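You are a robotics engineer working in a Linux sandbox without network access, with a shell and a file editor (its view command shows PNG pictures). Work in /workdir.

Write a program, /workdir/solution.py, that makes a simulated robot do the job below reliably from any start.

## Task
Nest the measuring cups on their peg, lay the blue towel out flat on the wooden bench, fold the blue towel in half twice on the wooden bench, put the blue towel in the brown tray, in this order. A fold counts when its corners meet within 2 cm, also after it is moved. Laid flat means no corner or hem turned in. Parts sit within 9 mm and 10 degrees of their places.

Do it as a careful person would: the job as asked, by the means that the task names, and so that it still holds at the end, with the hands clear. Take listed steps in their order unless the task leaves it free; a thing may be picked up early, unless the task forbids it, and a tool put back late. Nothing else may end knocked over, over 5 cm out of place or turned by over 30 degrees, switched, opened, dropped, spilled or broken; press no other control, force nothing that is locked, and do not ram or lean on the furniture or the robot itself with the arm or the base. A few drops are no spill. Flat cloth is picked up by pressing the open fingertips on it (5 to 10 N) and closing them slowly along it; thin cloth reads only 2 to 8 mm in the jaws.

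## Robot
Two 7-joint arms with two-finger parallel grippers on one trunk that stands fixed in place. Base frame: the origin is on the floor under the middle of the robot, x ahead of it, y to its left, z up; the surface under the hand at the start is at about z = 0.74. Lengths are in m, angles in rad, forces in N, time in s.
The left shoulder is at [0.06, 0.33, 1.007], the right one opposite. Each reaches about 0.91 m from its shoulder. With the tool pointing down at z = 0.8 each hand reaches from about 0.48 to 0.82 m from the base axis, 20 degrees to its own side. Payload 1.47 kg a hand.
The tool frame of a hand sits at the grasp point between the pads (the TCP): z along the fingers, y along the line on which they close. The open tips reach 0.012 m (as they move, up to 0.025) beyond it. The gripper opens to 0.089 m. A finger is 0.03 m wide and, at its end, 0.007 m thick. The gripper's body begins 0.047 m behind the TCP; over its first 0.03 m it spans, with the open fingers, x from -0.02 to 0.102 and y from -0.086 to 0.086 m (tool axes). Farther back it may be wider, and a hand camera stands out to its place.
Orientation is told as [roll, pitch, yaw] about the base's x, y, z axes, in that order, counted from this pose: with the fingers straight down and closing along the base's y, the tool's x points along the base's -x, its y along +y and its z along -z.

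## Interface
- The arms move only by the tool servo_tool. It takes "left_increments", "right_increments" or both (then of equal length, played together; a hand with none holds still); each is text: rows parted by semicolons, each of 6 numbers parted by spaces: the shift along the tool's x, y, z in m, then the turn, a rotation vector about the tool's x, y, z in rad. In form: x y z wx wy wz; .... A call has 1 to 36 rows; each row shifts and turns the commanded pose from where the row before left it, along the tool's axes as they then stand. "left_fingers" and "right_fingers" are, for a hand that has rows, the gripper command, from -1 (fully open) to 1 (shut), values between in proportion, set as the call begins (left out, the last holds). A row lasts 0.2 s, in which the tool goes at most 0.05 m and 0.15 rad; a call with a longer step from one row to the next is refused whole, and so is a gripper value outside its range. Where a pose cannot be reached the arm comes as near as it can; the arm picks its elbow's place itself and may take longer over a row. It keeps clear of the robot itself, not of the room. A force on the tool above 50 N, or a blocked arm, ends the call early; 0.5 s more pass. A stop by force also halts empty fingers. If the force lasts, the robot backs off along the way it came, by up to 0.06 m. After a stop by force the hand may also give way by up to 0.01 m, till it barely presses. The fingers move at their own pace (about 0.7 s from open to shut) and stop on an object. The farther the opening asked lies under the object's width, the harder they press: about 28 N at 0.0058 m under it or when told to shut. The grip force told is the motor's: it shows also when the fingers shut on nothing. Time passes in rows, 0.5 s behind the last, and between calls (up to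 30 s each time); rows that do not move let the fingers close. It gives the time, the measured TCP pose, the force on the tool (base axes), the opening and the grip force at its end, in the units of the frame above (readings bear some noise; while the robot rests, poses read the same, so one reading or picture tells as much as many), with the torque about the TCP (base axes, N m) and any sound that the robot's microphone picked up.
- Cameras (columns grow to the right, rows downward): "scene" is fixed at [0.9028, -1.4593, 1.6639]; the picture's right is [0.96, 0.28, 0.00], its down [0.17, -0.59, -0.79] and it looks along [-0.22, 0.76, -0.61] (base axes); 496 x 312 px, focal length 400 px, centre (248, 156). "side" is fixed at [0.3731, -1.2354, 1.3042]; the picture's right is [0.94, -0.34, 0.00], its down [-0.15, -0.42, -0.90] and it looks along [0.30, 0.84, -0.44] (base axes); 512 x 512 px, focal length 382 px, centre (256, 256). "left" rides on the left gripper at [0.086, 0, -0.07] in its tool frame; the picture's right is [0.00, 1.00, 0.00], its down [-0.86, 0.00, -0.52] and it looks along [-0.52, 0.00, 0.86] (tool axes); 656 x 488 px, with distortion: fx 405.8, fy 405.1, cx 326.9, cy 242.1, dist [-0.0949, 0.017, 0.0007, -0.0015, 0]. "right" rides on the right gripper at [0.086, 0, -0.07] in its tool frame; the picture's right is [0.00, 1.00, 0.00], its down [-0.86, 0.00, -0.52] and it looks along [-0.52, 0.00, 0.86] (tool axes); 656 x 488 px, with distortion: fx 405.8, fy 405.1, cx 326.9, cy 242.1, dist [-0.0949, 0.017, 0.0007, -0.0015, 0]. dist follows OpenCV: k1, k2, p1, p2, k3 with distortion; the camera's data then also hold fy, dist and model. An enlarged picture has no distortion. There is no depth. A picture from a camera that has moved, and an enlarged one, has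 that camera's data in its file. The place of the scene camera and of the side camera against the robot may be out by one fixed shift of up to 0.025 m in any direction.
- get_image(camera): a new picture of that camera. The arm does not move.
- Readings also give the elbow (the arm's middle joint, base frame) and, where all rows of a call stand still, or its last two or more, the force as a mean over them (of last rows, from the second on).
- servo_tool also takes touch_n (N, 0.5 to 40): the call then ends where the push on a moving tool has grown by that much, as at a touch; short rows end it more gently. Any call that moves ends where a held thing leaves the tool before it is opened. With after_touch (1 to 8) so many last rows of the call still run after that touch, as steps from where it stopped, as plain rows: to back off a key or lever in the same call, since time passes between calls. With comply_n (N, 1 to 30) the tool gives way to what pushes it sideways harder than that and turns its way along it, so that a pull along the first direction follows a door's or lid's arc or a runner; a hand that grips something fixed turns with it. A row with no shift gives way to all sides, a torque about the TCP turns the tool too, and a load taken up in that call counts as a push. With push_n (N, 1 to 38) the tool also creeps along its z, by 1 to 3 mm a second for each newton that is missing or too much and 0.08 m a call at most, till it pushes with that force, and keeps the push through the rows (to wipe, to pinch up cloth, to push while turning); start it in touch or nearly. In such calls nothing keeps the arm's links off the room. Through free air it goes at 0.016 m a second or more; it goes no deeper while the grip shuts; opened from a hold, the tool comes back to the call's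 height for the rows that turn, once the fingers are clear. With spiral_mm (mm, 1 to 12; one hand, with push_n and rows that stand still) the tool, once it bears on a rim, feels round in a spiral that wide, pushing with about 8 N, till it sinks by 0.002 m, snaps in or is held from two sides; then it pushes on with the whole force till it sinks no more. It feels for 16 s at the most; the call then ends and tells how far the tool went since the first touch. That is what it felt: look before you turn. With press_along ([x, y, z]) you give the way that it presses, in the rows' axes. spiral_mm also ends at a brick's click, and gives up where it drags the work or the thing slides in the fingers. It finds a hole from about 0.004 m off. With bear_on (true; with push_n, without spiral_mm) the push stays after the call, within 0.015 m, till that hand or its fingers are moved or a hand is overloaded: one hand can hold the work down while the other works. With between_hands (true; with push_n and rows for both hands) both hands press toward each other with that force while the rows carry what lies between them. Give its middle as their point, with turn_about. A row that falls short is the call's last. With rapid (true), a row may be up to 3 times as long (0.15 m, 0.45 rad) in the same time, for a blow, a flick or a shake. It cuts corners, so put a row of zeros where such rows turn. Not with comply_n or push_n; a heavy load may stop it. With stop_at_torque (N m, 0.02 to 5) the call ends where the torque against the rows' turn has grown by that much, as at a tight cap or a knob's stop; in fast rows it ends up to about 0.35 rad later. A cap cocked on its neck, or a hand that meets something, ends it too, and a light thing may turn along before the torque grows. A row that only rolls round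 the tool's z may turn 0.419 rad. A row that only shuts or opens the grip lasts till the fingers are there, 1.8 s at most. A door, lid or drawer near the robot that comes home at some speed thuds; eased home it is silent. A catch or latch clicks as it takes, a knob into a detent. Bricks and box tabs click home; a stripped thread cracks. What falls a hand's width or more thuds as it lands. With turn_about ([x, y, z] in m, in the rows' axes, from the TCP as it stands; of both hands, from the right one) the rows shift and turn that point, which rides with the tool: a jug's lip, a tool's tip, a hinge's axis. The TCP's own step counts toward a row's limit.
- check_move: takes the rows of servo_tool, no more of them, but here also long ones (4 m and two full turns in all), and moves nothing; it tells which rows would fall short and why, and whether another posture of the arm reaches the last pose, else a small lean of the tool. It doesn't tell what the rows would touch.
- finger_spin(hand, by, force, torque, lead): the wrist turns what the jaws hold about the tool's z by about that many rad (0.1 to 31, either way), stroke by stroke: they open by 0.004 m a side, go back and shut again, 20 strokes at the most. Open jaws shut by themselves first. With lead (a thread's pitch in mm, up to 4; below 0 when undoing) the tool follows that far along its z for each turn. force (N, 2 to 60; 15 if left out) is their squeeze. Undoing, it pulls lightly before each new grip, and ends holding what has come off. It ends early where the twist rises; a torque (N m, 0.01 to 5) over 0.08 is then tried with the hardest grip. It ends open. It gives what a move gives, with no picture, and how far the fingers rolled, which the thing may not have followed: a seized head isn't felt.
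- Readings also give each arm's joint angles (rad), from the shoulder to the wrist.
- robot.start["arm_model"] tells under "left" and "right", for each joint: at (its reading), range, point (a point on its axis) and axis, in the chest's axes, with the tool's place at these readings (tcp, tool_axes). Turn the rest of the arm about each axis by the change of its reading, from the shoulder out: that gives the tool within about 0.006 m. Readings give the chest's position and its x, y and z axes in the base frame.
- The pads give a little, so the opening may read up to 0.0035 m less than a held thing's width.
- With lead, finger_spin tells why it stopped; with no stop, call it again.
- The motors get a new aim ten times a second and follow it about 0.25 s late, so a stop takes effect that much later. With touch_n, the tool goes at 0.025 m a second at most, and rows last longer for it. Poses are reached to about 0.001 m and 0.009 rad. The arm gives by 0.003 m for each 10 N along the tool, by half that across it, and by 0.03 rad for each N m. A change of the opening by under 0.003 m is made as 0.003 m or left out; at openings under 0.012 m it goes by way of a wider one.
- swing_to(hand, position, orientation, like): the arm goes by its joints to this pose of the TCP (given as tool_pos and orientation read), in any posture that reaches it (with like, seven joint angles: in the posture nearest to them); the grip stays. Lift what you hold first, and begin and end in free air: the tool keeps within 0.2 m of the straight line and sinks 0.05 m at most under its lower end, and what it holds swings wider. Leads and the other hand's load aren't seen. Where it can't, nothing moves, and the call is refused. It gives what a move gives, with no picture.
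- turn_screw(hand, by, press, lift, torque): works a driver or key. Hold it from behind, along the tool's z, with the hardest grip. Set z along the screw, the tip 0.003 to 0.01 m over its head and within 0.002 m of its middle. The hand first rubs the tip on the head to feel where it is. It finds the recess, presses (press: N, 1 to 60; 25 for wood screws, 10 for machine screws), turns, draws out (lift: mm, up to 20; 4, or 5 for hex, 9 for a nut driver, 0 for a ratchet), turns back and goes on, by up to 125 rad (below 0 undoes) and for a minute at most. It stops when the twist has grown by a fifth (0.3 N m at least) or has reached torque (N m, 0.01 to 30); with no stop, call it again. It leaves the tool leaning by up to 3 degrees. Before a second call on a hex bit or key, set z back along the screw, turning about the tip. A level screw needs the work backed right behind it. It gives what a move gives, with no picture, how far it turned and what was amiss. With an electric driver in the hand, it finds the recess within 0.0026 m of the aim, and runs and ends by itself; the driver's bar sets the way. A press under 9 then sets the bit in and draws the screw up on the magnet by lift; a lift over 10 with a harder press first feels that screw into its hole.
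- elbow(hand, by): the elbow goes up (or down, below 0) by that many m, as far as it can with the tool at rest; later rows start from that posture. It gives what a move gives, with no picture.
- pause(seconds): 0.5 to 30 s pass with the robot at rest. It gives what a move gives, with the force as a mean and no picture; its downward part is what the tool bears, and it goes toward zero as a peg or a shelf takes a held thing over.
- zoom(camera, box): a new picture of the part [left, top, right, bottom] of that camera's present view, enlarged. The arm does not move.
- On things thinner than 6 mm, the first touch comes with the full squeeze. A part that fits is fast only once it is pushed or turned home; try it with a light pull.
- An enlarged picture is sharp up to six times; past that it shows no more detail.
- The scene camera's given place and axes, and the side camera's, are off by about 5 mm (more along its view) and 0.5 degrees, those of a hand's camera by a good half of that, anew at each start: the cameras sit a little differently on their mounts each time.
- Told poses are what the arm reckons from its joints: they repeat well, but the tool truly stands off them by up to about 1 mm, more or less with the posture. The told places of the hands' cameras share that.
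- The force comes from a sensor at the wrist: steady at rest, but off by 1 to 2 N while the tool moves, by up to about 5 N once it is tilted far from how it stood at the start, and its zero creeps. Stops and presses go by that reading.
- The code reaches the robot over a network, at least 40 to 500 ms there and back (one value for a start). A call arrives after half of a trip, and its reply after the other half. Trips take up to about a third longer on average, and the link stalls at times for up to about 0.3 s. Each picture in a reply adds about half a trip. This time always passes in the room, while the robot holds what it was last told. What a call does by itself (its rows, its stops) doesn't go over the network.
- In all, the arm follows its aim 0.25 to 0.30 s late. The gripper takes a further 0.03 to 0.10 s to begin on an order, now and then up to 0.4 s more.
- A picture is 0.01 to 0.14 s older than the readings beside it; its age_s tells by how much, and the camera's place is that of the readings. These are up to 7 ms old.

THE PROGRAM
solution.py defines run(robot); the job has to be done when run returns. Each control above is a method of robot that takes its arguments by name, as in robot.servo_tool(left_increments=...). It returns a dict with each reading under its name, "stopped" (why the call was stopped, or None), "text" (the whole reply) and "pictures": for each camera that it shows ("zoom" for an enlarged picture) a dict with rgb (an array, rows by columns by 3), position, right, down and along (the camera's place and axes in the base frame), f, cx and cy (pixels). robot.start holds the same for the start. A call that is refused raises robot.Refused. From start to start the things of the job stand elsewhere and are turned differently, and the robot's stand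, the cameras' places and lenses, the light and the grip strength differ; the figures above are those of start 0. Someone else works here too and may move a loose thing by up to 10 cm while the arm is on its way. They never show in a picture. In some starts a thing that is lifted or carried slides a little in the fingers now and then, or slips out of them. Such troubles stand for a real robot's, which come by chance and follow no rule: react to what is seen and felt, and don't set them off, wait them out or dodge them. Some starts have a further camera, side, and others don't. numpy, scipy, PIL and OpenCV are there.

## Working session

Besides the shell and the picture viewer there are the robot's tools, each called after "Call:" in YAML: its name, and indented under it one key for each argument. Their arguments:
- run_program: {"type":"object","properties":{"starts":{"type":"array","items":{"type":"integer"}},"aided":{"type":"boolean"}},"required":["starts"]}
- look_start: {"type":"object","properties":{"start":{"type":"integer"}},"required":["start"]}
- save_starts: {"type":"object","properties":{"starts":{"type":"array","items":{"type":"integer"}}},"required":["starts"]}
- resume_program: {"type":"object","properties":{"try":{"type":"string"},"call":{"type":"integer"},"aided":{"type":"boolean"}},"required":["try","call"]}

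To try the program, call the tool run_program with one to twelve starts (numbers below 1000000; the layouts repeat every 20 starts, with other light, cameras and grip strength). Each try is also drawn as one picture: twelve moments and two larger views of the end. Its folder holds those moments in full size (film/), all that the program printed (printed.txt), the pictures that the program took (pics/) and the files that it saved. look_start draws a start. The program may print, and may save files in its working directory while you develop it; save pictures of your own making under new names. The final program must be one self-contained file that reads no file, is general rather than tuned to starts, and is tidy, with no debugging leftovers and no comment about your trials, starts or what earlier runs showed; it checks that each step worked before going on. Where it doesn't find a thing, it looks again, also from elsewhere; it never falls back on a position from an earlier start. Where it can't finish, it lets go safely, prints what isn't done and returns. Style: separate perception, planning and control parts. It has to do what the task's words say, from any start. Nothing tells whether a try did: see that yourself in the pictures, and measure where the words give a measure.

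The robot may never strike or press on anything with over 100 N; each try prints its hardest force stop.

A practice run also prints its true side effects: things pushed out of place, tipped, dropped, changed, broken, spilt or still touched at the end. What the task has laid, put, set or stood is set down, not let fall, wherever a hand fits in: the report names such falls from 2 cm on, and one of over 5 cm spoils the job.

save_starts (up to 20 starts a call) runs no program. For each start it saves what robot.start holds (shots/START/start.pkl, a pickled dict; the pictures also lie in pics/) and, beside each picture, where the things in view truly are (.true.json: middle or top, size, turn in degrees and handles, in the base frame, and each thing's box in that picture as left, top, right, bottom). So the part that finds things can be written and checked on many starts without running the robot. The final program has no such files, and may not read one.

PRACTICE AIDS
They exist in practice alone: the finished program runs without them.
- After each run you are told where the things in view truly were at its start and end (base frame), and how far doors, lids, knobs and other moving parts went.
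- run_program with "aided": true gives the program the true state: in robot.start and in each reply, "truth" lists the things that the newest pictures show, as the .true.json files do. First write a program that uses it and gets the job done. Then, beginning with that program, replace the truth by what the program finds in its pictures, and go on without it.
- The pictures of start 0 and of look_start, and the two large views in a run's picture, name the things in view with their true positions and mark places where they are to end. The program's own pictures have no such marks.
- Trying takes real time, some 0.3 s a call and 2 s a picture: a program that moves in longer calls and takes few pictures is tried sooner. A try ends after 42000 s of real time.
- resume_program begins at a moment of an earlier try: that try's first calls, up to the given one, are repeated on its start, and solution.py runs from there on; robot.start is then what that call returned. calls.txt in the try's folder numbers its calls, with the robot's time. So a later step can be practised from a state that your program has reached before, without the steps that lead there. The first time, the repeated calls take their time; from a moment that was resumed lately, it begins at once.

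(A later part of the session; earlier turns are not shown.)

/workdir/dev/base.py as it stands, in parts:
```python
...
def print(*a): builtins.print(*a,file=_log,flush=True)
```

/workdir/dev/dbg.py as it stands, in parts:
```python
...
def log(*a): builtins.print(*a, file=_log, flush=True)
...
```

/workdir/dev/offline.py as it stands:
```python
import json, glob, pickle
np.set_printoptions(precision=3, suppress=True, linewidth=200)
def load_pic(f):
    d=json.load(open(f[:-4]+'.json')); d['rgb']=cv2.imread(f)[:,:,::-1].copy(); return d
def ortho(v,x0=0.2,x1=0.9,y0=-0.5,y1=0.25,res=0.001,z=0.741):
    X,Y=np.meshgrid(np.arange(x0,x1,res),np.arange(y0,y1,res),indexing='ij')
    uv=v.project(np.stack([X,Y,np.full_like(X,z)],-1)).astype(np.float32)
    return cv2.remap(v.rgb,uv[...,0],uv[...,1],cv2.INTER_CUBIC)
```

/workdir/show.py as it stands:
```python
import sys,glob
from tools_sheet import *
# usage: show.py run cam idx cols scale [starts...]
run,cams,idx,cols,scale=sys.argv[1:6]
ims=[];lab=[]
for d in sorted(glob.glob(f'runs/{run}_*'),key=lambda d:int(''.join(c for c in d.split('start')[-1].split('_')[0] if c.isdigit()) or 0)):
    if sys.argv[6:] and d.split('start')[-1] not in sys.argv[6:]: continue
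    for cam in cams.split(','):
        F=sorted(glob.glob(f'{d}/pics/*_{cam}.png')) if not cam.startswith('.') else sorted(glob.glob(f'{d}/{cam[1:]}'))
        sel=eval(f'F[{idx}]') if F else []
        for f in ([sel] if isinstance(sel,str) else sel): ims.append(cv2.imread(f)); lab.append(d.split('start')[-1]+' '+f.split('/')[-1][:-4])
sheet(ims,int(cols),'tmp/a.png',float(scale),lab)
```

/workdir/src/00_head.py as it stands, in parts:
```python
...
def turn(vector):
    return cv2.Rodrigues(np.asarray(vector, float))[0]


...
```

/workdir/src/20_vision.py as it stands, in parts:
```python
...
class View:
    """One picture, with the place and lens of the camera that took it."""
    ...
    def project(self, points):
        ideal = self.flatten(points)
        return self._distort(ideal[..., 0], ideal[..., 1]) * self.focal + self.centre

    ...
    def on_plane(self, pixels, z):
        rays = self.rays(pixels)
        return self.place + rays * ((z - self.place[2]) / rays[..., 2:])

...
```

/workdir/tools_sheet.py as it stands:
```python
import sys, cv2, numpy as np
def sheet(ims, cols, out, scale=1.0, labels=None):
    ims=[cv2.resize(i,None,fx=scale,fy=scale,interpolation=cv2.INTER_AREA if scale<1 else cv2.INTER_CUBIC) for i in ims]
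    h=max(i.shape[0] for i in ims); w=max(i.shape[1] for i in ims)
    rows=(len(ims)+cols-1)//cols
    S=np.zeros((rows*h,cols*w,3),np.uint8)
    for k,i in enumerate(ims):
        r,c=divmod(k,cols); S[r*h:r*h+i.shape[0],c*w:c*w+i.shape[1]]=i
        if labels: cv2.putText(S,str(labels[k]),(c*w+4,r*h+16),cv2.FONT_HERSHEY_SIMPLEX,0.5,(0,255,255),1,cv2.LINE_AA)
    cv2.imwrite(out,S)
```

Call:
run_program:
  starts: [1,3,4,6,9,10,11,14,15,16,18,19]
  aided: true

```text
start 1: the program ran to its end; ended at 43 s after 21 calls; force stops 0; side effects: none; picture: runs/009_start1/film.png
truly, at the start (base frame, m): teal measuring cup middle [0.376, 0.245, 0.784], turned -93.0 degrees; yellow measuring cup middle [0.342, 0.414, 0.774], turned -36.0 degrees; pink measuring cup middle [0.528, 0.246, 0.772], turned -163.0 degrees; orange measuring cup middle [0.742, 0.291, 0.76], turned 142.0 degrees; white measuring cup middle [0.556, 0.413, 0.772], turned -145.0 degrees; blue towel middle [0.448, -0.02, 0.759], its own corners [[0.518, -0.128, 0.741], [0.47, 0.037, 0.741], [0.515, 0.026, 0.761], [0.332, -0.106, 0.742]], 29% lying open; wooden bench top [0.665, -0.06, 0.74], turned -90.0 degrees; linen tray top [0.459, -0.418, 0.746], turned -103.0 degrees; cup board middle [0.476, 0.299, 0.746], turned -93.0 degrees
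truly, at the end (base frame, m): teal measuring cup middle [0.376, 0.245, 0.784], turned -93.0 degrees; yellow measuring cup middle [0.342, 0.414, 0.774], turned -36.0 degrees; pink measuring cup middle [0.528, 0.246, 0.772], turned -163.0 degrees; orange measuring cup middle [0.742, 0.291, 0.76], turned 142.0 degrees; white measuring cup middle [0.556, 0.413, 0.772], turned -145.0 degrees; blue towel middle [0.448, -0.02, 0.759], its own corners [[0.518, -0.128, 0.741], [0.47, 0.037, 0.741], [0.515, 0.026, 0.761], [0.332, -0.106, 0.742]], 29% lying open; wooden bench top [0.665, -0.06, 0.74], turned -90.0 degrees; linen tray top [0.459, -0.418, 0.746], turned -103.0 degrees; cup board middle [0.476, 0.299, 0.746], turned -93.0 degrees

start 3: the program ran to its end; ended at 41 s after 21 calls; force stops 0; side effects: none; picture: runs/009_start3/film.png
truly, at the start (base frame, m): teal measuring cup middle [0.407, 0.136, 0.784], turned -15.0 degrees; yellow measuring cup middle [0.496, 0.399, 0.768], turned 101.0 degrees; pink measuring cup middle [0.535, 0.227, 0.772], turned -180.0 degrees; orange measuring cup middle [0.712, 0.135, 0.756], turned 69.0 degrees; white measuring cup middle [0.661, 0.321, 0.772], turned 21.0 degrees; blue towel middle [0.475, -0.034, 0.759], its own corners [[0.553, -0.141, 0.741], [0.515, 0.031, 0.741], [0.579, 0.073, 0.76], [0.318, -0.08, 0.741]], 33% lying open; wooden bench top [0.665, -0.11, 0.74], turned -90.0 degrees; linen tray top [0.472, -0.387, 0.746], turned -108.0 degrees; cup board middle [0.485, 0.265, 0.746], turned -90.0 degrees; brown tray middle [0.472, -0.387, 0.757], turned -108.0 degrees
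truly, at the end (base frame, m): teal measuring cup middle [0.407, 0.136, 0.784], turned -15.0 degrees; yellow measuring cup middle [0.496, 0.399, 0.768], turned 101.0 degrees; pink measuring cup middle [0.535, 0.227, 0.772], turned -180.0 degrees; orange measuring cup middle [0.712, 0.135, 0.756], turned 69.0 degrees; white measuring cup middle [0.661, 0.321, 0.772], turned 21.0 degrees; blue towel middle [0.475, -0.034, 0.759], its own corners [[0.553, -0.141, 0.741], [0.515, 0.031, 0.741], [0.579, 0.073, 0.76], [0.318, -0.08, 0.741]], 33% lying open; wooden bench top [0.665, -0.11, 0.74], turned -90.0 degrees; linen tray top [0.472, -0.387, 0.746], turned -108.0 degrees; cup board middle [0.485, 0.265, 0.746], turned -90.0 degrees; brown tray middle [0.472, -0.387, 0.757], turned -108.0 degrees

start 4: the program ran to its end; ended at 33 s after 21 calls; force stops 0; side effects: none; picture: runs/009_start4/film.png
truly, at the start (base frame, m): teal measuring cup middle [0.352, 0.195, 0.784], turned -29.0 degrees; yellow measuring cup middle [0.383, 0.382, 0.772], turned 137.0 degrees; pink measuring cup middle [0.511, 0.243, 0.772], turned 173.0 degrees; orange measuring cup middle [0.641, 0.104, 0.757], turned 31.0 degrees; white measuring cup middle [0.627, 0.388, 0.772], turned 152.0 degrees; blue towel middle [0.422, -0.187, 0.761], its own corners [[0.538, -0.233, 0.743], [0.421, -0.116, 0.759], [0.437, -0.127, 0.774], [0.382, -0.307, 0.761]], 26% lying open; wooden bench top [0.615, -0.11, 0.74], turned -90.0 degrees; linen tray top [0.398, -0.419, 0.746], turned -80.0 degrees; cup board middle [0.466, 0.288, 0.746], turned -97.0 degrees; brown tray middle [0.398, -0.419, 0.757], turned -80.0 degrees
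truly, at the end (base frame, m): teal measuring cup middle [0.352, 0.195, 0.784], turned -29.0 degrees; yellow measuring cup middle [0.383, 0.382, 0.772], turned 137.0 degrees; pink measuring cup middle [0.511, 0.243, 0.772], turned 173.0 degrees; orange measuring cup middle [0.641, 0.104, 0.757], turned 31.0 degrees; white measuring cup middle [0.627, 0.388, 0.772], turned 152.0 degrees; blue towel middle [0.422, -0.187, 0.761], its own corners [[0.538, -0.233, 0.743], [0.421, -0.116, 0.759], [0.437, -0.127, 0.774], [0.382, -0.307, 0.761]], 26% lying open; wooden bench top [0.615, -0.11, 0.74], turned -90.0 degrees; linen tray top [0.398, -0.419, 0.746], turned -80.0 degrees; cup board middle [0.466, 0.288, 0.746], turned -97.0 degrees

start 6: the program ran to its end; ended at 39 s after 21 calls; force stops 0; side effects: none; picture: runs/009_start6/film.png
truly, at the start (base frame, m): teal measuring cup middle [0.335, 0.226, 0.784], turned -100.0 degrees; yellow measuring cup middle [0.357, 0.465, 0.764], turned 147.0 degrees; pink measuring cup middle [0.498, 0.286, 0.772], turned -178.0 degrees; orange measuring cup middle [0.682, 0.187, 0.757], turned 66.0 degrees; white measuring cup middle [0.595, 0.387, 0.772], turned -168.0 degrees; blue towel middle [0.435, -0.12, 0.762], its own corners [[0.552, -0.184, 0.741], [0.424, -0.073, 0.741], [0.46, -0.072, 0.774], [0.405, -0.251, 0.742]], 26% lying open; wooden bench top [0.615, -0.06, 0.74], turned -90.0 degrees; linen tray top [0.428, -0.435, 0.746], turned -88.0 degrees; cup board middle [0.447, 0.323, 0.746], turned -88.0 degrees
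truly, at the end (base frame, m): teal measuring cup middle [0.335, 0.226, 0.784], turned -100.0 degrees; yellow measuring cup middle [0.357, 0.465, 0.764], turned 147.0 degrees; pink measuring cup middle [0.498, 0.286, 0.772], turned -178.0 degrees; orange measuring cup middle [0.682, 0.187, 0.757], turned 66.0 degrees; white measuring cup middle [0.595, 0.387, 0.772], turned -168.0 degrees; blue towel middle [0.435, -0.12, 0.762], its own corners [[0.552, -0.184, 0.741], [0.424, -0.073, 0.741], [0.46, -0.072, 0.774], [0.405, -0.251, 0.742]], 26% lying open; wooden bench top [0.615, -0.06, 0.74], turned -90.0 degrees; linen tray top [0.428, -0.435, 0.746], turned -88.0 degrees; cup board middle [0.447, 0.323, 0.746], turned -88.0 degrees

start 9: the program ran to its end; ended at 34 s after 21 calls; force stops 0; side effects: none; picture: runs/009_start9/film.png
truly, at the start (base frame, m): teal measuring cup middle [0.313, 0.208, 0.784], turned -72.0 degrees; yellow measuring cup middle [0.353, 0.383, 0.772], turned -106.0 degrees; pink measuring cup middle [0.5, 0.227, 0.772], turned 177.0 degrees; orange measuring cup middle [0.645, 0.184, 0.772], turned 65.0 degrees; white measuring cup middle [0.531, 0.425, 0.759], turned -168.0 degrees; blue towel middle [0.495, -0.078, 0.762], its own corners [[0.562, -0.194, 0.741], [0.517, -0.029, 0.741], [0.559, -0.059, 0.788], [0.37, -0.167, 0.741]], 29% lying open; wooden bench top [0.615, -0.11, 0.74], turned -90.0 degrees; linen tray top [0.407, -0.401, 0.746], turned -79.0 degrees; cup board middle [0.452, 0.268, 0.746], turned -93.0 degrees
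truly, at the end (base frame, m): teal measuring cup middle [0.313, 0.208, 0.784], turned -72.0 degrees; yellow measuring cup middle [0.353, 0.383, 0.772], turned -106.0 degrees; pink measuring cup middle [0.5, 0.227, 0.772], turned 177.0 degrees; orange measuring cup middle [0.645, 0.184, 0.772], turned 65.0 degrees; white measuring cup middle [0.531, 0.425, 0.759], turned -168.0 degrees; blue towel middle [0.495, -0.078, 0.762], its own corners [[0.562, -0.194, 0.741], [0.517, -0.029, 0.741], [0.559, -0.059, 0.788], [0.37, -0.167, 0.741]], 29% lying open; wooden bench top [0.615, -0.11, 0.74], turned -90.0 degrees; linen tray top [0.407, -0.401, 0.746], turned -79.0 degrees; cup board middle [0.452, 0.268, 0.746], turned -93.0 degrees

start 10: the program ran to its end; ended at 43 s after 21 calls; force stops 0; side effects: none; picture: runs/009_start10/film.png
truly, at the start (base frame, m): teal measuring cup middle [0.348, 0.191, 0.784], turned 13.0 degrees; yellow measuring cup middle [0.253, 0.378, 0.772], turned -159.0 degrees; pink measuring cup middle [0.49, 0.241, 0.772], turned -178.0 degrees; orange measuring cup middle [0.651, 0.224, 0.762], turned 150.0 degrees; white measuring cup middle [0.445, 0.413, 0.772], turned 175.0 degrees; blue towel middle [0.452, -0.117, 0.761], its own corners [[0.57, -0.157, 0.741], [0.447, -0.048, 0.748], [0.479, -0.055, 0.776], [0.416, -0.251, 0.742]], 26% lying open; wooden bench top [0.615, -0.11, 0.74], turned -90.0 degrees; linen tray top [0.425, -0.451, 0.746], turned -79.0 degrees; cup board middle [0.439, 0.279, 0.746], turned -88.0 degrees; brown tray middle [0.425, -0.451, 0.757], turned -79.0 degrees
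truly, at the end (base frame, m): teal measuring cup middle [0.348, 0.191, 0.784], turned 13.0 degrees; yellow measuring cup middle [0.253, 0.378, 0.772], turned -159.0 degrees; pink measuring cup middle [0.49, 0.241, 0.772], turned -178.0 degrees; orange measuring cup middle [0.651, 0.224, 0.762], turned 150.0 degrees; white measuring cup middle [0.445, 0.413, 0.772], turned 175.0 degrees; blue towel middle [0.452, -0.117, 0.761], its own corners [[0.57, -0.157, 0.741], [0.447, -0.048, 0.748], [0.479, -0.055, 0.776], [0.416, -0.251, 0.742]], 26% lying open; wooden bench top [0.615, -0.11, 0.74], turned -90.0 degrees; linen tray top [0.425, -0.451, 0.746], turned -79.0 degrees; cup board middle [0.439, 0.279, 0.746], turned -88.0 degrees

start 11: the program ran to its end; ended at 45 s after 21 calls; force stops 0; side effects: none; picture: runs/009_start11/film.png
truly, at the start (base frame, m): teal measuring cup middle [0.38, 0.239, 0.784], turned -95.0 degrees; yellow measuring cup middle [0.357, 0.411, 0.772], turned 110.0 degrees; pink measuring cup middle [0.547, 0.182, 0.772], turned -36.0 degrees; orange measuring cup middle [0.685, 0.122, 0.756], turned 25.0 degrees; white measuring cup middle [0.564, 0.385, 0.772], turned 65.0 degrees; blue towel middle [0.438, -0.072, 0.76], its own corners [[0.534, -0.13, 0.765], [0.435, -0.024, 0.744], [0.473, -0.025, 0.756], [0.366, -0.194, 0.741]], 27% lying open; wooden bench top [0.665, -0.06, 0.74], turned -90.0 degrees; linen tray top [0.474, -0.368, 0.746], turned -69.0 degrees; cup board middle [0.482, 0.288, 0.746], turned -95.0 degrees
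truly, at the end (base frame, m): teal measuring cup middle [0.38, 0.239, 0.784], turned -95.0 degrees; yellow measuring cup middle [0.357, 0.411, 0.772], turned 110.0 degrees; pink measuring cup middle [0.547, 0.182, 0.772], turned -36.0 degrees; orange measuring cup middle [0.685, 0.122, 0.756], turned 25.0 degrees; white measuring cup middle [0.564, 0.385, 0.772], turned 65.0 degrees; blue towel middle [0.438, -0.072, 0.76], its own corners [[0.534, -0.13, 0.765], [0.435, -0.024, 0.744], [0.473, -0.025, 0.756], [0.366, -0.194, 0.741]], 27% lying open; wooden bench top [0.665, -0.06, 0.74], turned -90.0 degrees; linen tray top [0.474, -0.368, 0.746], turned -69.0 degrees; cup board middle [0.482, 0.288, 0.746], turned -95.0 degrees

start 14: the program ran to its end; ended at 47 s after 21 calls; force stops 0; side effects: none; picture: runs/009_start14/film.png
truly, at the start (base frame, m): teal measuring cup middle [0.343, 0.305, 0.784], turned -72.0 degrees; yellow measuring cup middle [0.362, 0.467, 0.772], turned -85.0 degrees; pink measuring cup middle [0.521, 0.374, 0.772], turned -175.0 degrees; orange measuring cup middle [0.712, 0.319, 0.757], turned 94.0 degrees; white measuring cup middle [0.614, 0.516, 0.772], turned 83.0 degrees; blue towel middle [0.398, -0.031, 0.759], its own corners [[0.521, -0.051, 0.741], [0.394, 0.033, 0.758], [0.424, 0.053, 0.765], [0.324, -0.177, 0.741]], 32% lying open; wooden bench top [0.615, 0.04, 0.74], turned -90.0 degrees; linen tray top [0.425, -0.349, 0.746], turned -65.0 degrees; cup board middle [0.468, 0.408, 0.746], turned -85.0 degrees
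truly, at the end (base frame, m): teal measuring cup middle [0.343, 0.305, 0.784], turned -72.0 degrees; yellow measuring cup middle [0.362, 0.467, 0.772], turned -85.0 degrees; pink measuring cup middle [0.521, 0.374, 0.772], turned -175.0 degrees; orange measuring cup middle [0.712, 0.319, 0.757], turned 94.0 degrees; white measuring cup middle [0.614, 0.516, 0.772], turned 83.0 degrees; blue towel middle [0.398, -0.031, 0.759], its own corners [[0.521, -0.051, 0.741], [0.394, 0.033, 0.758], [0.424, 0.053, 0.765], [0.324, -0.177, 0.741]], 32% lying open; wooden bench top [0.615, 0.04, 0.74], turned -90.0 degrees; linen tray top [0.425, -0.349, 0.746], turned -65.0 degrees; cup board middle [0.468, 0.408, 0.746], turned -85.0 degrees

start 15: the program ran to its end; ended at 37 s after 21 calls; force stops 0; side effects: none; picture: runs/009_start15/film.png
truly, at the start (base frame, m): teal measuring cup middle [0.371, 0.283, 0.784], turned -77.0 degrees; yellow measuring cup middle [0.34, 0.459, 0.772], turned -125.0 degrees; pink measuring cup middle [0.528, 0.322, 0.772], turned -134.0 degrees; orange measuring cup middle [0.703, 0.327, 0.757], turned 111.0 degrees; white measuring cup middle [0.527, 0.509, 0.772], turned 163.0 degrees; blue towel middle [0.467, 0.046, 0.76], its own corners [[0.565, -0.033, 0.742], [0.468, 0.096, 0.741], [0.508, 0.103, 0.761], [0.375, -0.062, 0.742]], 28% lying open; wooden bench top [0.615, -0.01, 0.74], turned -90.0 degrees; linen tray top [0.401, -0.383, 0.746], turned -79.0 degrees; cup board middle [0.451, 0.362, 0.746], turned -77.0 degrees
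truly, at the end (base frame, m): teal measuring cup middle [0.371, 0.283, 0.784], turned -77.0 degrees; yellow measuring cup middle [0.34, 0.459, 0.772], turned -125.0 degrees; pink measuring cup middle [0.528, 0.322, 0.772], turned -134.0 degrees; orange measuring cup middle [0.703, 0.327, 0.757], turned 111.0 degrees; white measuring cup middle [0.527, 0.509, 0.772], turned 163.0 degrees; blue towel middle [0.467, 0.046, 0.76], its own corners [[0.565, -0.033, 0.742], [0.468, 0.096, 0.741], [0.508, 0.103, 0.761], [0.375, -0.062, 0.742]], 28% lying open; wooden bench top [0.615, -0.01, 0.74], turned -90.0 degrees; linen tray top [0.401, -0.383, 0.746], turned -79.0 degrees; cup board middle [0.451, 0.362, 0.746], turned -77.0 degrees

start 16: the program ran to its end; ended at 32 s after 21 calls; force stops 0; side effects: none; picture: runs/009_start16/film.png
truly, at the start (base frame, m): teal measuring cup middle [0.387, 0.201, 0.784], turned -85.0 degrees; yellow measuring cup middle [0.345, 0.385, 0.769], turned 96.0 degrees; pink measuring cup middle [0.532, 0.234, 0.772], turned -175.0 degrees; orange measuring cup middle [0.681, 0.248, 0.76], turned -126.0 degrees; white measuring cup middle [0.527, 0.399, 0.772], turned 124.0 degrees; blue towel middle [0.455, -0.13, 0.76], its own corners [[0.576, -0.191, 0.741], [0.46, -0.075, 0.747], [0.5, -0.073, 0.761], [0.346, -0.253, 0.741]], 31% lying open; wooden bench top [0.615, -0.11, 0.74], turned -90.0 degrees; linen tray top [0.414, -0.437, 0.746], turned -101.0 degrees; cup board middle [0.478, 0.268, 0.746], turned -85.0 degrees; brown tray middle [0.414, -0.437, 0.757], turned -101.0 degrees
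truly, at the end (base frame, m): teal measuring cup middle [0.387, 0.201, 0.784], turned -85.0 degrees; yellow measuring cup middle [0.345, 0.385, 0.769], turned 96.0 degrees; pink measuring cup middle [0.532, 0.234, 0.772], turned -175.0 degrees; orange measuring cup middle [0.681, 0.248, 0.76], turned -126.0 degrees; white measuring cup middle [0.527, 0.399, 0.772], turned 124.0 degrees; blue towel middle [0.455, -0.13, 0.76], its own corners [[0.576, -0.191, 0.741], [0.46, -0.075, 0.747], [0.5, -0.073, 0.761], [0.346, -0.253, 0.741]], 31% lying open; wooden bench top [0.615, -0.11, 0.74], turned -90.0 degrees; linen tray top [0.414, -0.437, 0.746], turned -101.0 degrees; cup board middle [0.478, 0.268, 0.746], turned -85.0 degrees

start 18: the program ran to its end; ended at 33 s after 21 calls; force stops 0; side effects: none; picture: runs/009_start18/film.png
truly, at the start (base frame, m): teal measuring cup middle [0.338, 0.207, 0.784], turned -90.0 degrees; yellow measuring cup middle [0.345, 0.406, 0.765], turned -131.0 degrees; pink measuring cup middle [0.485, 0.227, 0.772], turned -180.0 degrees; orange measuring cup middle [0.701, 0.2, 0.76], turned 76.0 degrees; white measuring cup middle [0.582, 0.383, 0.772], turned 138.0 degrees; blue towel middle [0.382, -0.082, 0.761], its own corners [[0.464, -0.185, 0.751], [0.416, -0.026, 0.741], [0.464, -0.032, 0.767], [0.289, -0.173, 0.741]], 29% lying open; wooden bench top [0.615, -0.11, 0.74], turned -90.0 degrees; linen tray top [0.434, -0.418, 0.746], turned -78.0 degrees; cup board middle [0.435, 0.265, 0.746], turned -90.0 degrees; brown tray middle [0.434, -0.418, 0.757], turned -78.0 degrees
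truly, at the end (base frame, m): teal measuring cup middle [0.338, 0.207, 0.784], turned -90.0 degrees; yellow measuring cup middle [0.345, 0.406, 0.765], turned -131.0 degrees; pink measuring cup middle [0.485, 0.227, 0.772], turned -180.0 degrees; orange measuring cup middle [0.701, 0.2, 0.76], turned 76.0 degrees; white measuring cup middle [0.582, 0.383, 0.772], turned 138.0 degrees; blue towel middle [0.382, -0.082, 0.761], its own corners [[0.464, -0.185, 0.751], [0.416, -0.026, 0.741], [0.464, -0.032, 0.767], [0.289, -0.173, 0.741]], 29% lying open; wooden bench top [0.615, -0.11, 0.74], turned -90.0 degrees; linen tray top [0.434, -0.418, 0.746], turned -78.0 degrees; cup board middle [0.435, 0.265, 0.746], turned -90.0 degrees

start 19: the program ran to its end; ended at 43 s after 21 calls; force stops 0; side effects: none; picture: runs/009_start19/film.png
truly, at the start (base frame, m): teal measuring cup middle [0.388, 0.235, 0.784], turned -119.0 degrees; yellow measuring cup middle [0.391, 0.443, 0.762], turned 175.0 degrees; pink measuring cup middle [0.543, 0.263, 0.772], turned -176.0 degrees; orange measuring cup middle [0.665, 0.171, 0.772], turned -21.0 degrees; white measuring cup middle [0.566, 0.443, 0.772], turned 170.0 degrees; blue towel middle [0.486, -0.116, 0.762], its own corners [[0.607, -0.145, 0.747], [0.479, -0.038, 0.747], [0.506, -0.052, 0.77], [0.472, -0.264, 0.741]], 26% lying open; wooden bench top [0.665, -0.06, 0.74], turned -90.0 degrees; linen tray top [0.468, -0.441, 0.746], turned -108.0 degrees; cup board middle [0.49, 0.297, 0.746], turned -86.0 degrees; brown tray middle [0.468, -0.441, 0.757], turned -108.0 degrees
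truly, at the end (base frame, m): teal measuring cup middle [0.388, 0.235, 0.784], turned -119.0 degrees; yellow measuring cup middle [0.391, 0.443, 0.762], turned 175.0 degrees; pink measuring cup middle [0.543, 0.263, 0.772], turned -176.0 degrees; orange measuring cup middle [0.665, 0.171, 0.772], turned -21.0 degrees; white measuring cup middle [0.566, 0.443, 0.772], turned 170.0 degrees; blue towel middle [0.486, -0.116, 0.762], its own corners [[0.607, -0.145, 0.747], [0.479, -0.038, 0.747], [0.506, -0.052, 0.77], [0.472, -0.264, 0.741]], 26% lying open; wooden bench top [0.665, -0.06, 0.74], turned -90.0 degrees; linen tray top [0.468, -0.441, 0.746], turned -108.0 degrees; cup board middle [0.49, 0.297, 0.746], turned -86.0 degrees
```

```bash
cd /workdir; python3 show.py 009 left '3' 4 0.72
```

```text
(no output)
```

View /workdir/tmp/a.png

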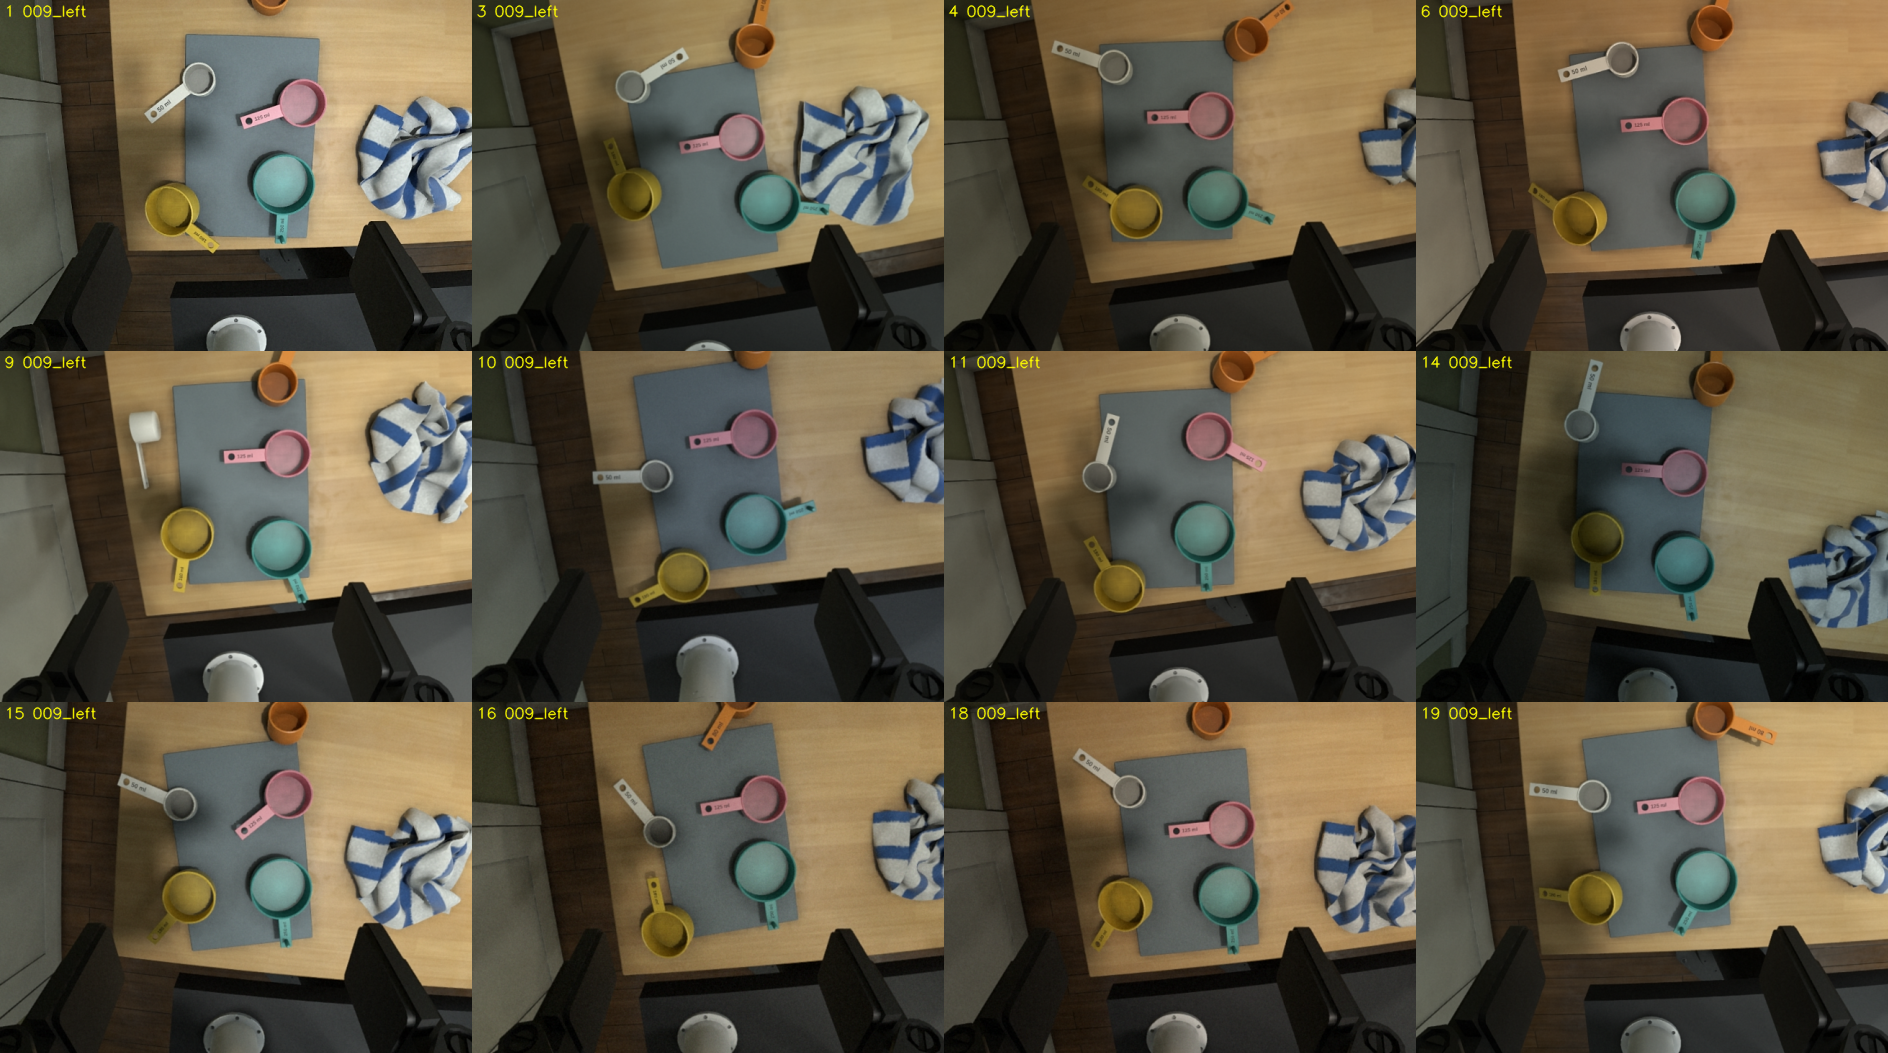

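```bash
cd /workdir; cat > src/30_cups.py <<'E'


# ----------------------------------------------------------------------------
# Perception: cups
# A cup's own frame lies in the middle of its mouth, x along the handle, z up.
# ----------------------------------------------------------------------------
CUP_RADIUS = {"teal": 0.052, "yellow": 0.045, "pink": 0.038, "orange": 0.0315, "white": 0.026}
CUP_HEIGHT, CUP_TAPER, CUP_WALL = 0.040, 0.0, 0.003
HANDLE_END, HANDLE_HALF, HANDLE_THICK = 0.103, 0.009, 0.003
HOLE_X, HOLE_RADIUS = 0.091, 0.0055
PEG_RADIUS, PEG_HEIGHT = 0.0035, 0.024


def circle(radius, z, x=0.0, count=64):
    angles = np.arange(count) * 2 * np.pi / count
    return np.c_[x + radius * np.cos(angles), radius * np.sin(angles), np.full(count, z)]


def box(xs, ys, zs):
    return np.array([[x, y, z] for x in xs for y in ys for z in zs], float)


def cup_parts(name):
    """The convex parts of a cup, each as its corner points."""
    radius = CUP_RADIUS[name]
    parts = [np.r_[circle(radius, 0.0), circle(radius - CUP_TAPER, -CUP_HEIGHT)],
             box((radius - 0.002, HANDLE_END), (-HANDLE_HALF, HANDLE_HALF), (0.0, -HANDLE_THICK))]
    if name == "teal":
        parts.append(np.r_[circle(PEG_RADIUS, 0.0, HOLE_X, 12), circle(PEG_RADIUS, PEG_HEIGHT - 0.004, HOLE_X, 12),
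                           circle(0.001, PEG_HEIGHT, HOLE_X, 4)])
    return parts
E
cat > dev/cupdata.py <<'E'
for f in ('src/00_head.py','src/20_vision.py','src/30_cups.py','dev/offline.py'): exec(open('/workdir/'+f).read())
N=('teal','yellow','pink','orange','white')
STARTS=[1,3,4,6,9,10,11,14,15,16,18,19]
MM=np.load('/workdir/tmp/M.npy')
def true_pose(t,n):
    hd=np.radians(t['yaw']-90); R=turn([0,0,hd]); c=np.array(t['centre'])-R[:,0]*(0.103-CUP_RADIUS[n])/2; c[2]=t['foot_top_z'][0]+0.04
    return c,R
def run_pics(s,run='009'):
    F=sorted(glob.glob(f'/workdir/runs/{run}_start{s}/pics/*_left.png'))[2:]
    return [load_pic(f) for f in F],pickle.load(open(f'/workdir/runs/{run}_start{s}/T.pkl','rb'))
E
cat > dev/colours.py <<'E'
exec(open('/workdir/dev/cupdata.py').read())
from tools_sheet import sheet
plots=[]; DATA={}
for s in STARTS:
    pics,T=run_pics(s); pl=np.zeros((400,400,3),np.uint8)+30; D={}
    for pic in pics:
        v=View(pic,MM[2*s]); img=cv2.GaussianBlur(v.rgb.astype(np.float32),(0,0),1.0); L=np.log(img+4)
        ch=np.dstack([L[...,0]-L[...,1],L[...,2]-L[...,1],L[...,1]])
        lab=np.zeros(img.shape[:2],np.uint8)
        def fill(P,k,m=lab): cv2.fillConvexPoly(m,cv2.convexHull(v.project(P).astype(np.int32)),k)
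        U,V=np.meshgrid(np.arange(656.),np.arange(488.)); G=v.on_plane(np.dstack([U,V]),0.74)
        b=T['wooden']['top']; lab[(abs(G[...,0]-b[0])<0.37)&(abs(G[...,1]-b[1])<0.57)&(G[...,1]>0.17)]=6
        G=v.on_plane(np.dstack([U,V]),0.752)
        b=T['cup']; q=(G-b['centre'])@turn([0,0,np.radians(b['yaw'])]); lab[(abs(q[...,0])<0.13)&(abs(q[...,1])<0.195)]=0; lab[(abs(q[...,0])<0.11)&(abs(q[...,1])<0.175)]=7
        for k,n in enumerate(N):
            c,R=true_pose(T[n],n); m=np.zeros_like(lab)
            for P in cup_parts(n): fill(P@R.T+c,1,m)
            lab[cv2.dilate(m,np.ones((9,9) if not T[n]['tilt'] else (71,71)))>0]=0
            if T[n]['tilt']>30: continue
            if T[n]['tilt']: m[:]=0; fill(circle(0.012,-0.02)@R.T+c,1,m)
            lab[cv2.erode(m,np.ones((7,7)))>0]=k+1
        lab[300:,:220]=0; lab[300:,440:]=0
        for k in range(1,8): D.setdefault(k,[]).append(ch[lab==k][::3])
    D={k:np.concatenate(x) for k,x in D.items()}; w=np.median(D[6],0); DATA[s]={k:x-w for k,x in D.items()}
    print(s,w,*[np.median(D[k]-w,0)[:2].round(2) for k in (1,2,3,4,5,7) if len(D[k])])
    for k,col in ((6,(60,110,160)),(7,(140,110,90)),(1,(150,170,0)),(2,(0,220,220)),(3,(180,120,255)),(4,(0,120,255)),(5,(255,255,255))):
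        x=DATA[s][k]; x=x[np.random.permutation(len(x))[:2500]]; u=np.clip((x[:,:2]*[1,-1]*140+[220,150]).astype(int),0,399); pl[u[:,1],u[:,0]]=col
    plots.append(pl)
sheet(plots,4,'/workdir/tmp/a.png',1.0,STARTS); pickle.dump(DATA,open('/workdir/tmp/col.pkl','wb'))
E
PYTHONPATH=. python3 dev/colours.py
```

```text
Traceback (most recent call last):
  File "/workdir/dev/colours.py", line 1, in <module>
    exec(open('/workdir/dev/cupdata.py').read())
    ~~~~^^^^^^^^^^^^^^^^^^^^^^^^^^^^^^^^^^^^^^^^
  File "<string>", line 1, in <module>
  File "<string>", line 3, in <module>
ModuleNotFoundError: No module named 'cv2'
```

View /workdir/tmp/a.png

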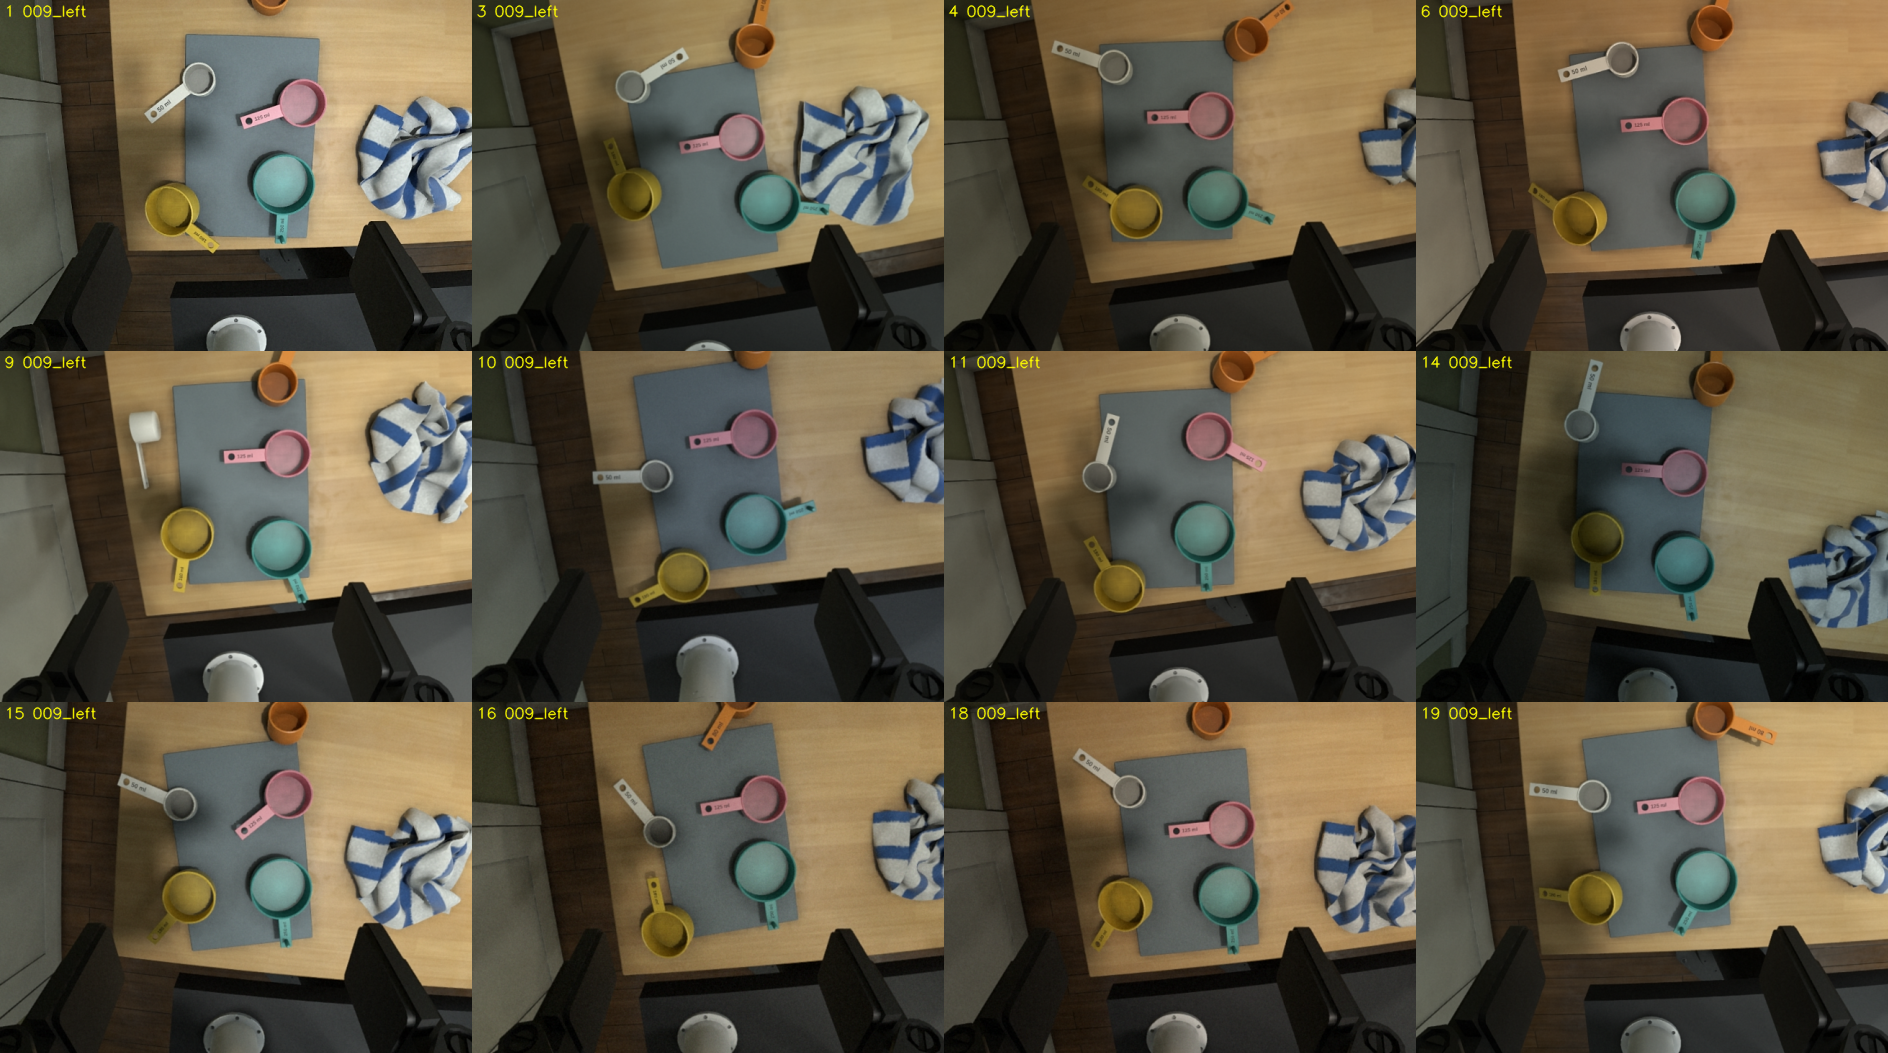

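```bash
cd /workdir; rm tmp/a.png; sed -i '1i import sys; sys.path.insert(0,"/workdir")\nfrom tools_sheet import sheet' dev/offline.py; sed -i '/^from tools_sheet/d' dev/colours.py; python3 dev/colours.py
```

```text
1 [ 0.165 -0.385  4.947] [-0.78  0.35] [-0.02 -0.5 ] [0.19 0.46] [ 0.31 -0.39] [-0.19  0.31] [-0.28  0.42]
3 [ 0.175 -0.449  4.69 ] [-0.78  0.37] [-0.01 -0.62] [0.21 0.5 ] [ 0.29 -0.45] [-0.2   0.35] [-0.3   0.44]
4 [ 0.237 -0.496  4.647] [-0.81  0.36] [-0.05 -0.51] [0.24 0.49] [ 0.23 -0.16] [-0.2   0.33] [-0.29  0.43]
6 [ 0.276 -0.481  4.644] [-0.76  0.37] [-0.02 -0.58] [0.23 0.49] [ 0.29 -0.43] [-0.2   0.34] [-0.29  0.43]
9 [ 0.189 -0.434  4.825] [-0.8   0.37] [-0.02 -0.56] [0.24 0.5 ] [ 0.28 -0.31] [-0.29  0.43]
10 [ 0.168 -0.356  4.618] [-0.86  0.36] [-0.01 -0.68] [0.24 0.49] [ 0.3  -0.47] [-0.2   0.33] [-0.3   0.42]
11 [ 0.217 -0.46   4.647] [-0.81  0.37] [-0.02 -0.61] [0.24 0.48] [ 0.3  -0.39] [-0.2   0.35] [-0.29  0.44]
14 [ 0.083 -0.344  4.702] [-0.78  0.32] [-0.01 -0.62] [0.23 0.45] [ 0.32 -0.44] [-0.19  0.3 ] [-0.29  0.4 ]
15 [ 0.177 -0.39   4.883] [-0.77  0.33] [-0.01 -0.62] [0.23 0.45] [ 0.27 -0.07] [-0.18  0.3 ] [-0.28  0.39]
16 [ 0.211 -0.465  4.75 ] [-0.77  0.37] [-0.   -0.66] [0.23 0.5 ] [ 0.29 -0.4 ] [-0.2   0.33] [-0.29  0.44]
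18 [ 0.241 -0.454  4.693] [-0.8   0.35] [ 0.   -0.69] [0.23 0.48] [ 0.32 -0.43] [-0.2   0.34] [-0.29  0.42]
19 [ 0.189 -0.42   4.83 ] [-0.79  0.35] [-0.01 -0.6 ] [0.22 0.48] [ 0.31 -0.31] [-0.2   0.33] [-0.29  0.42]
```

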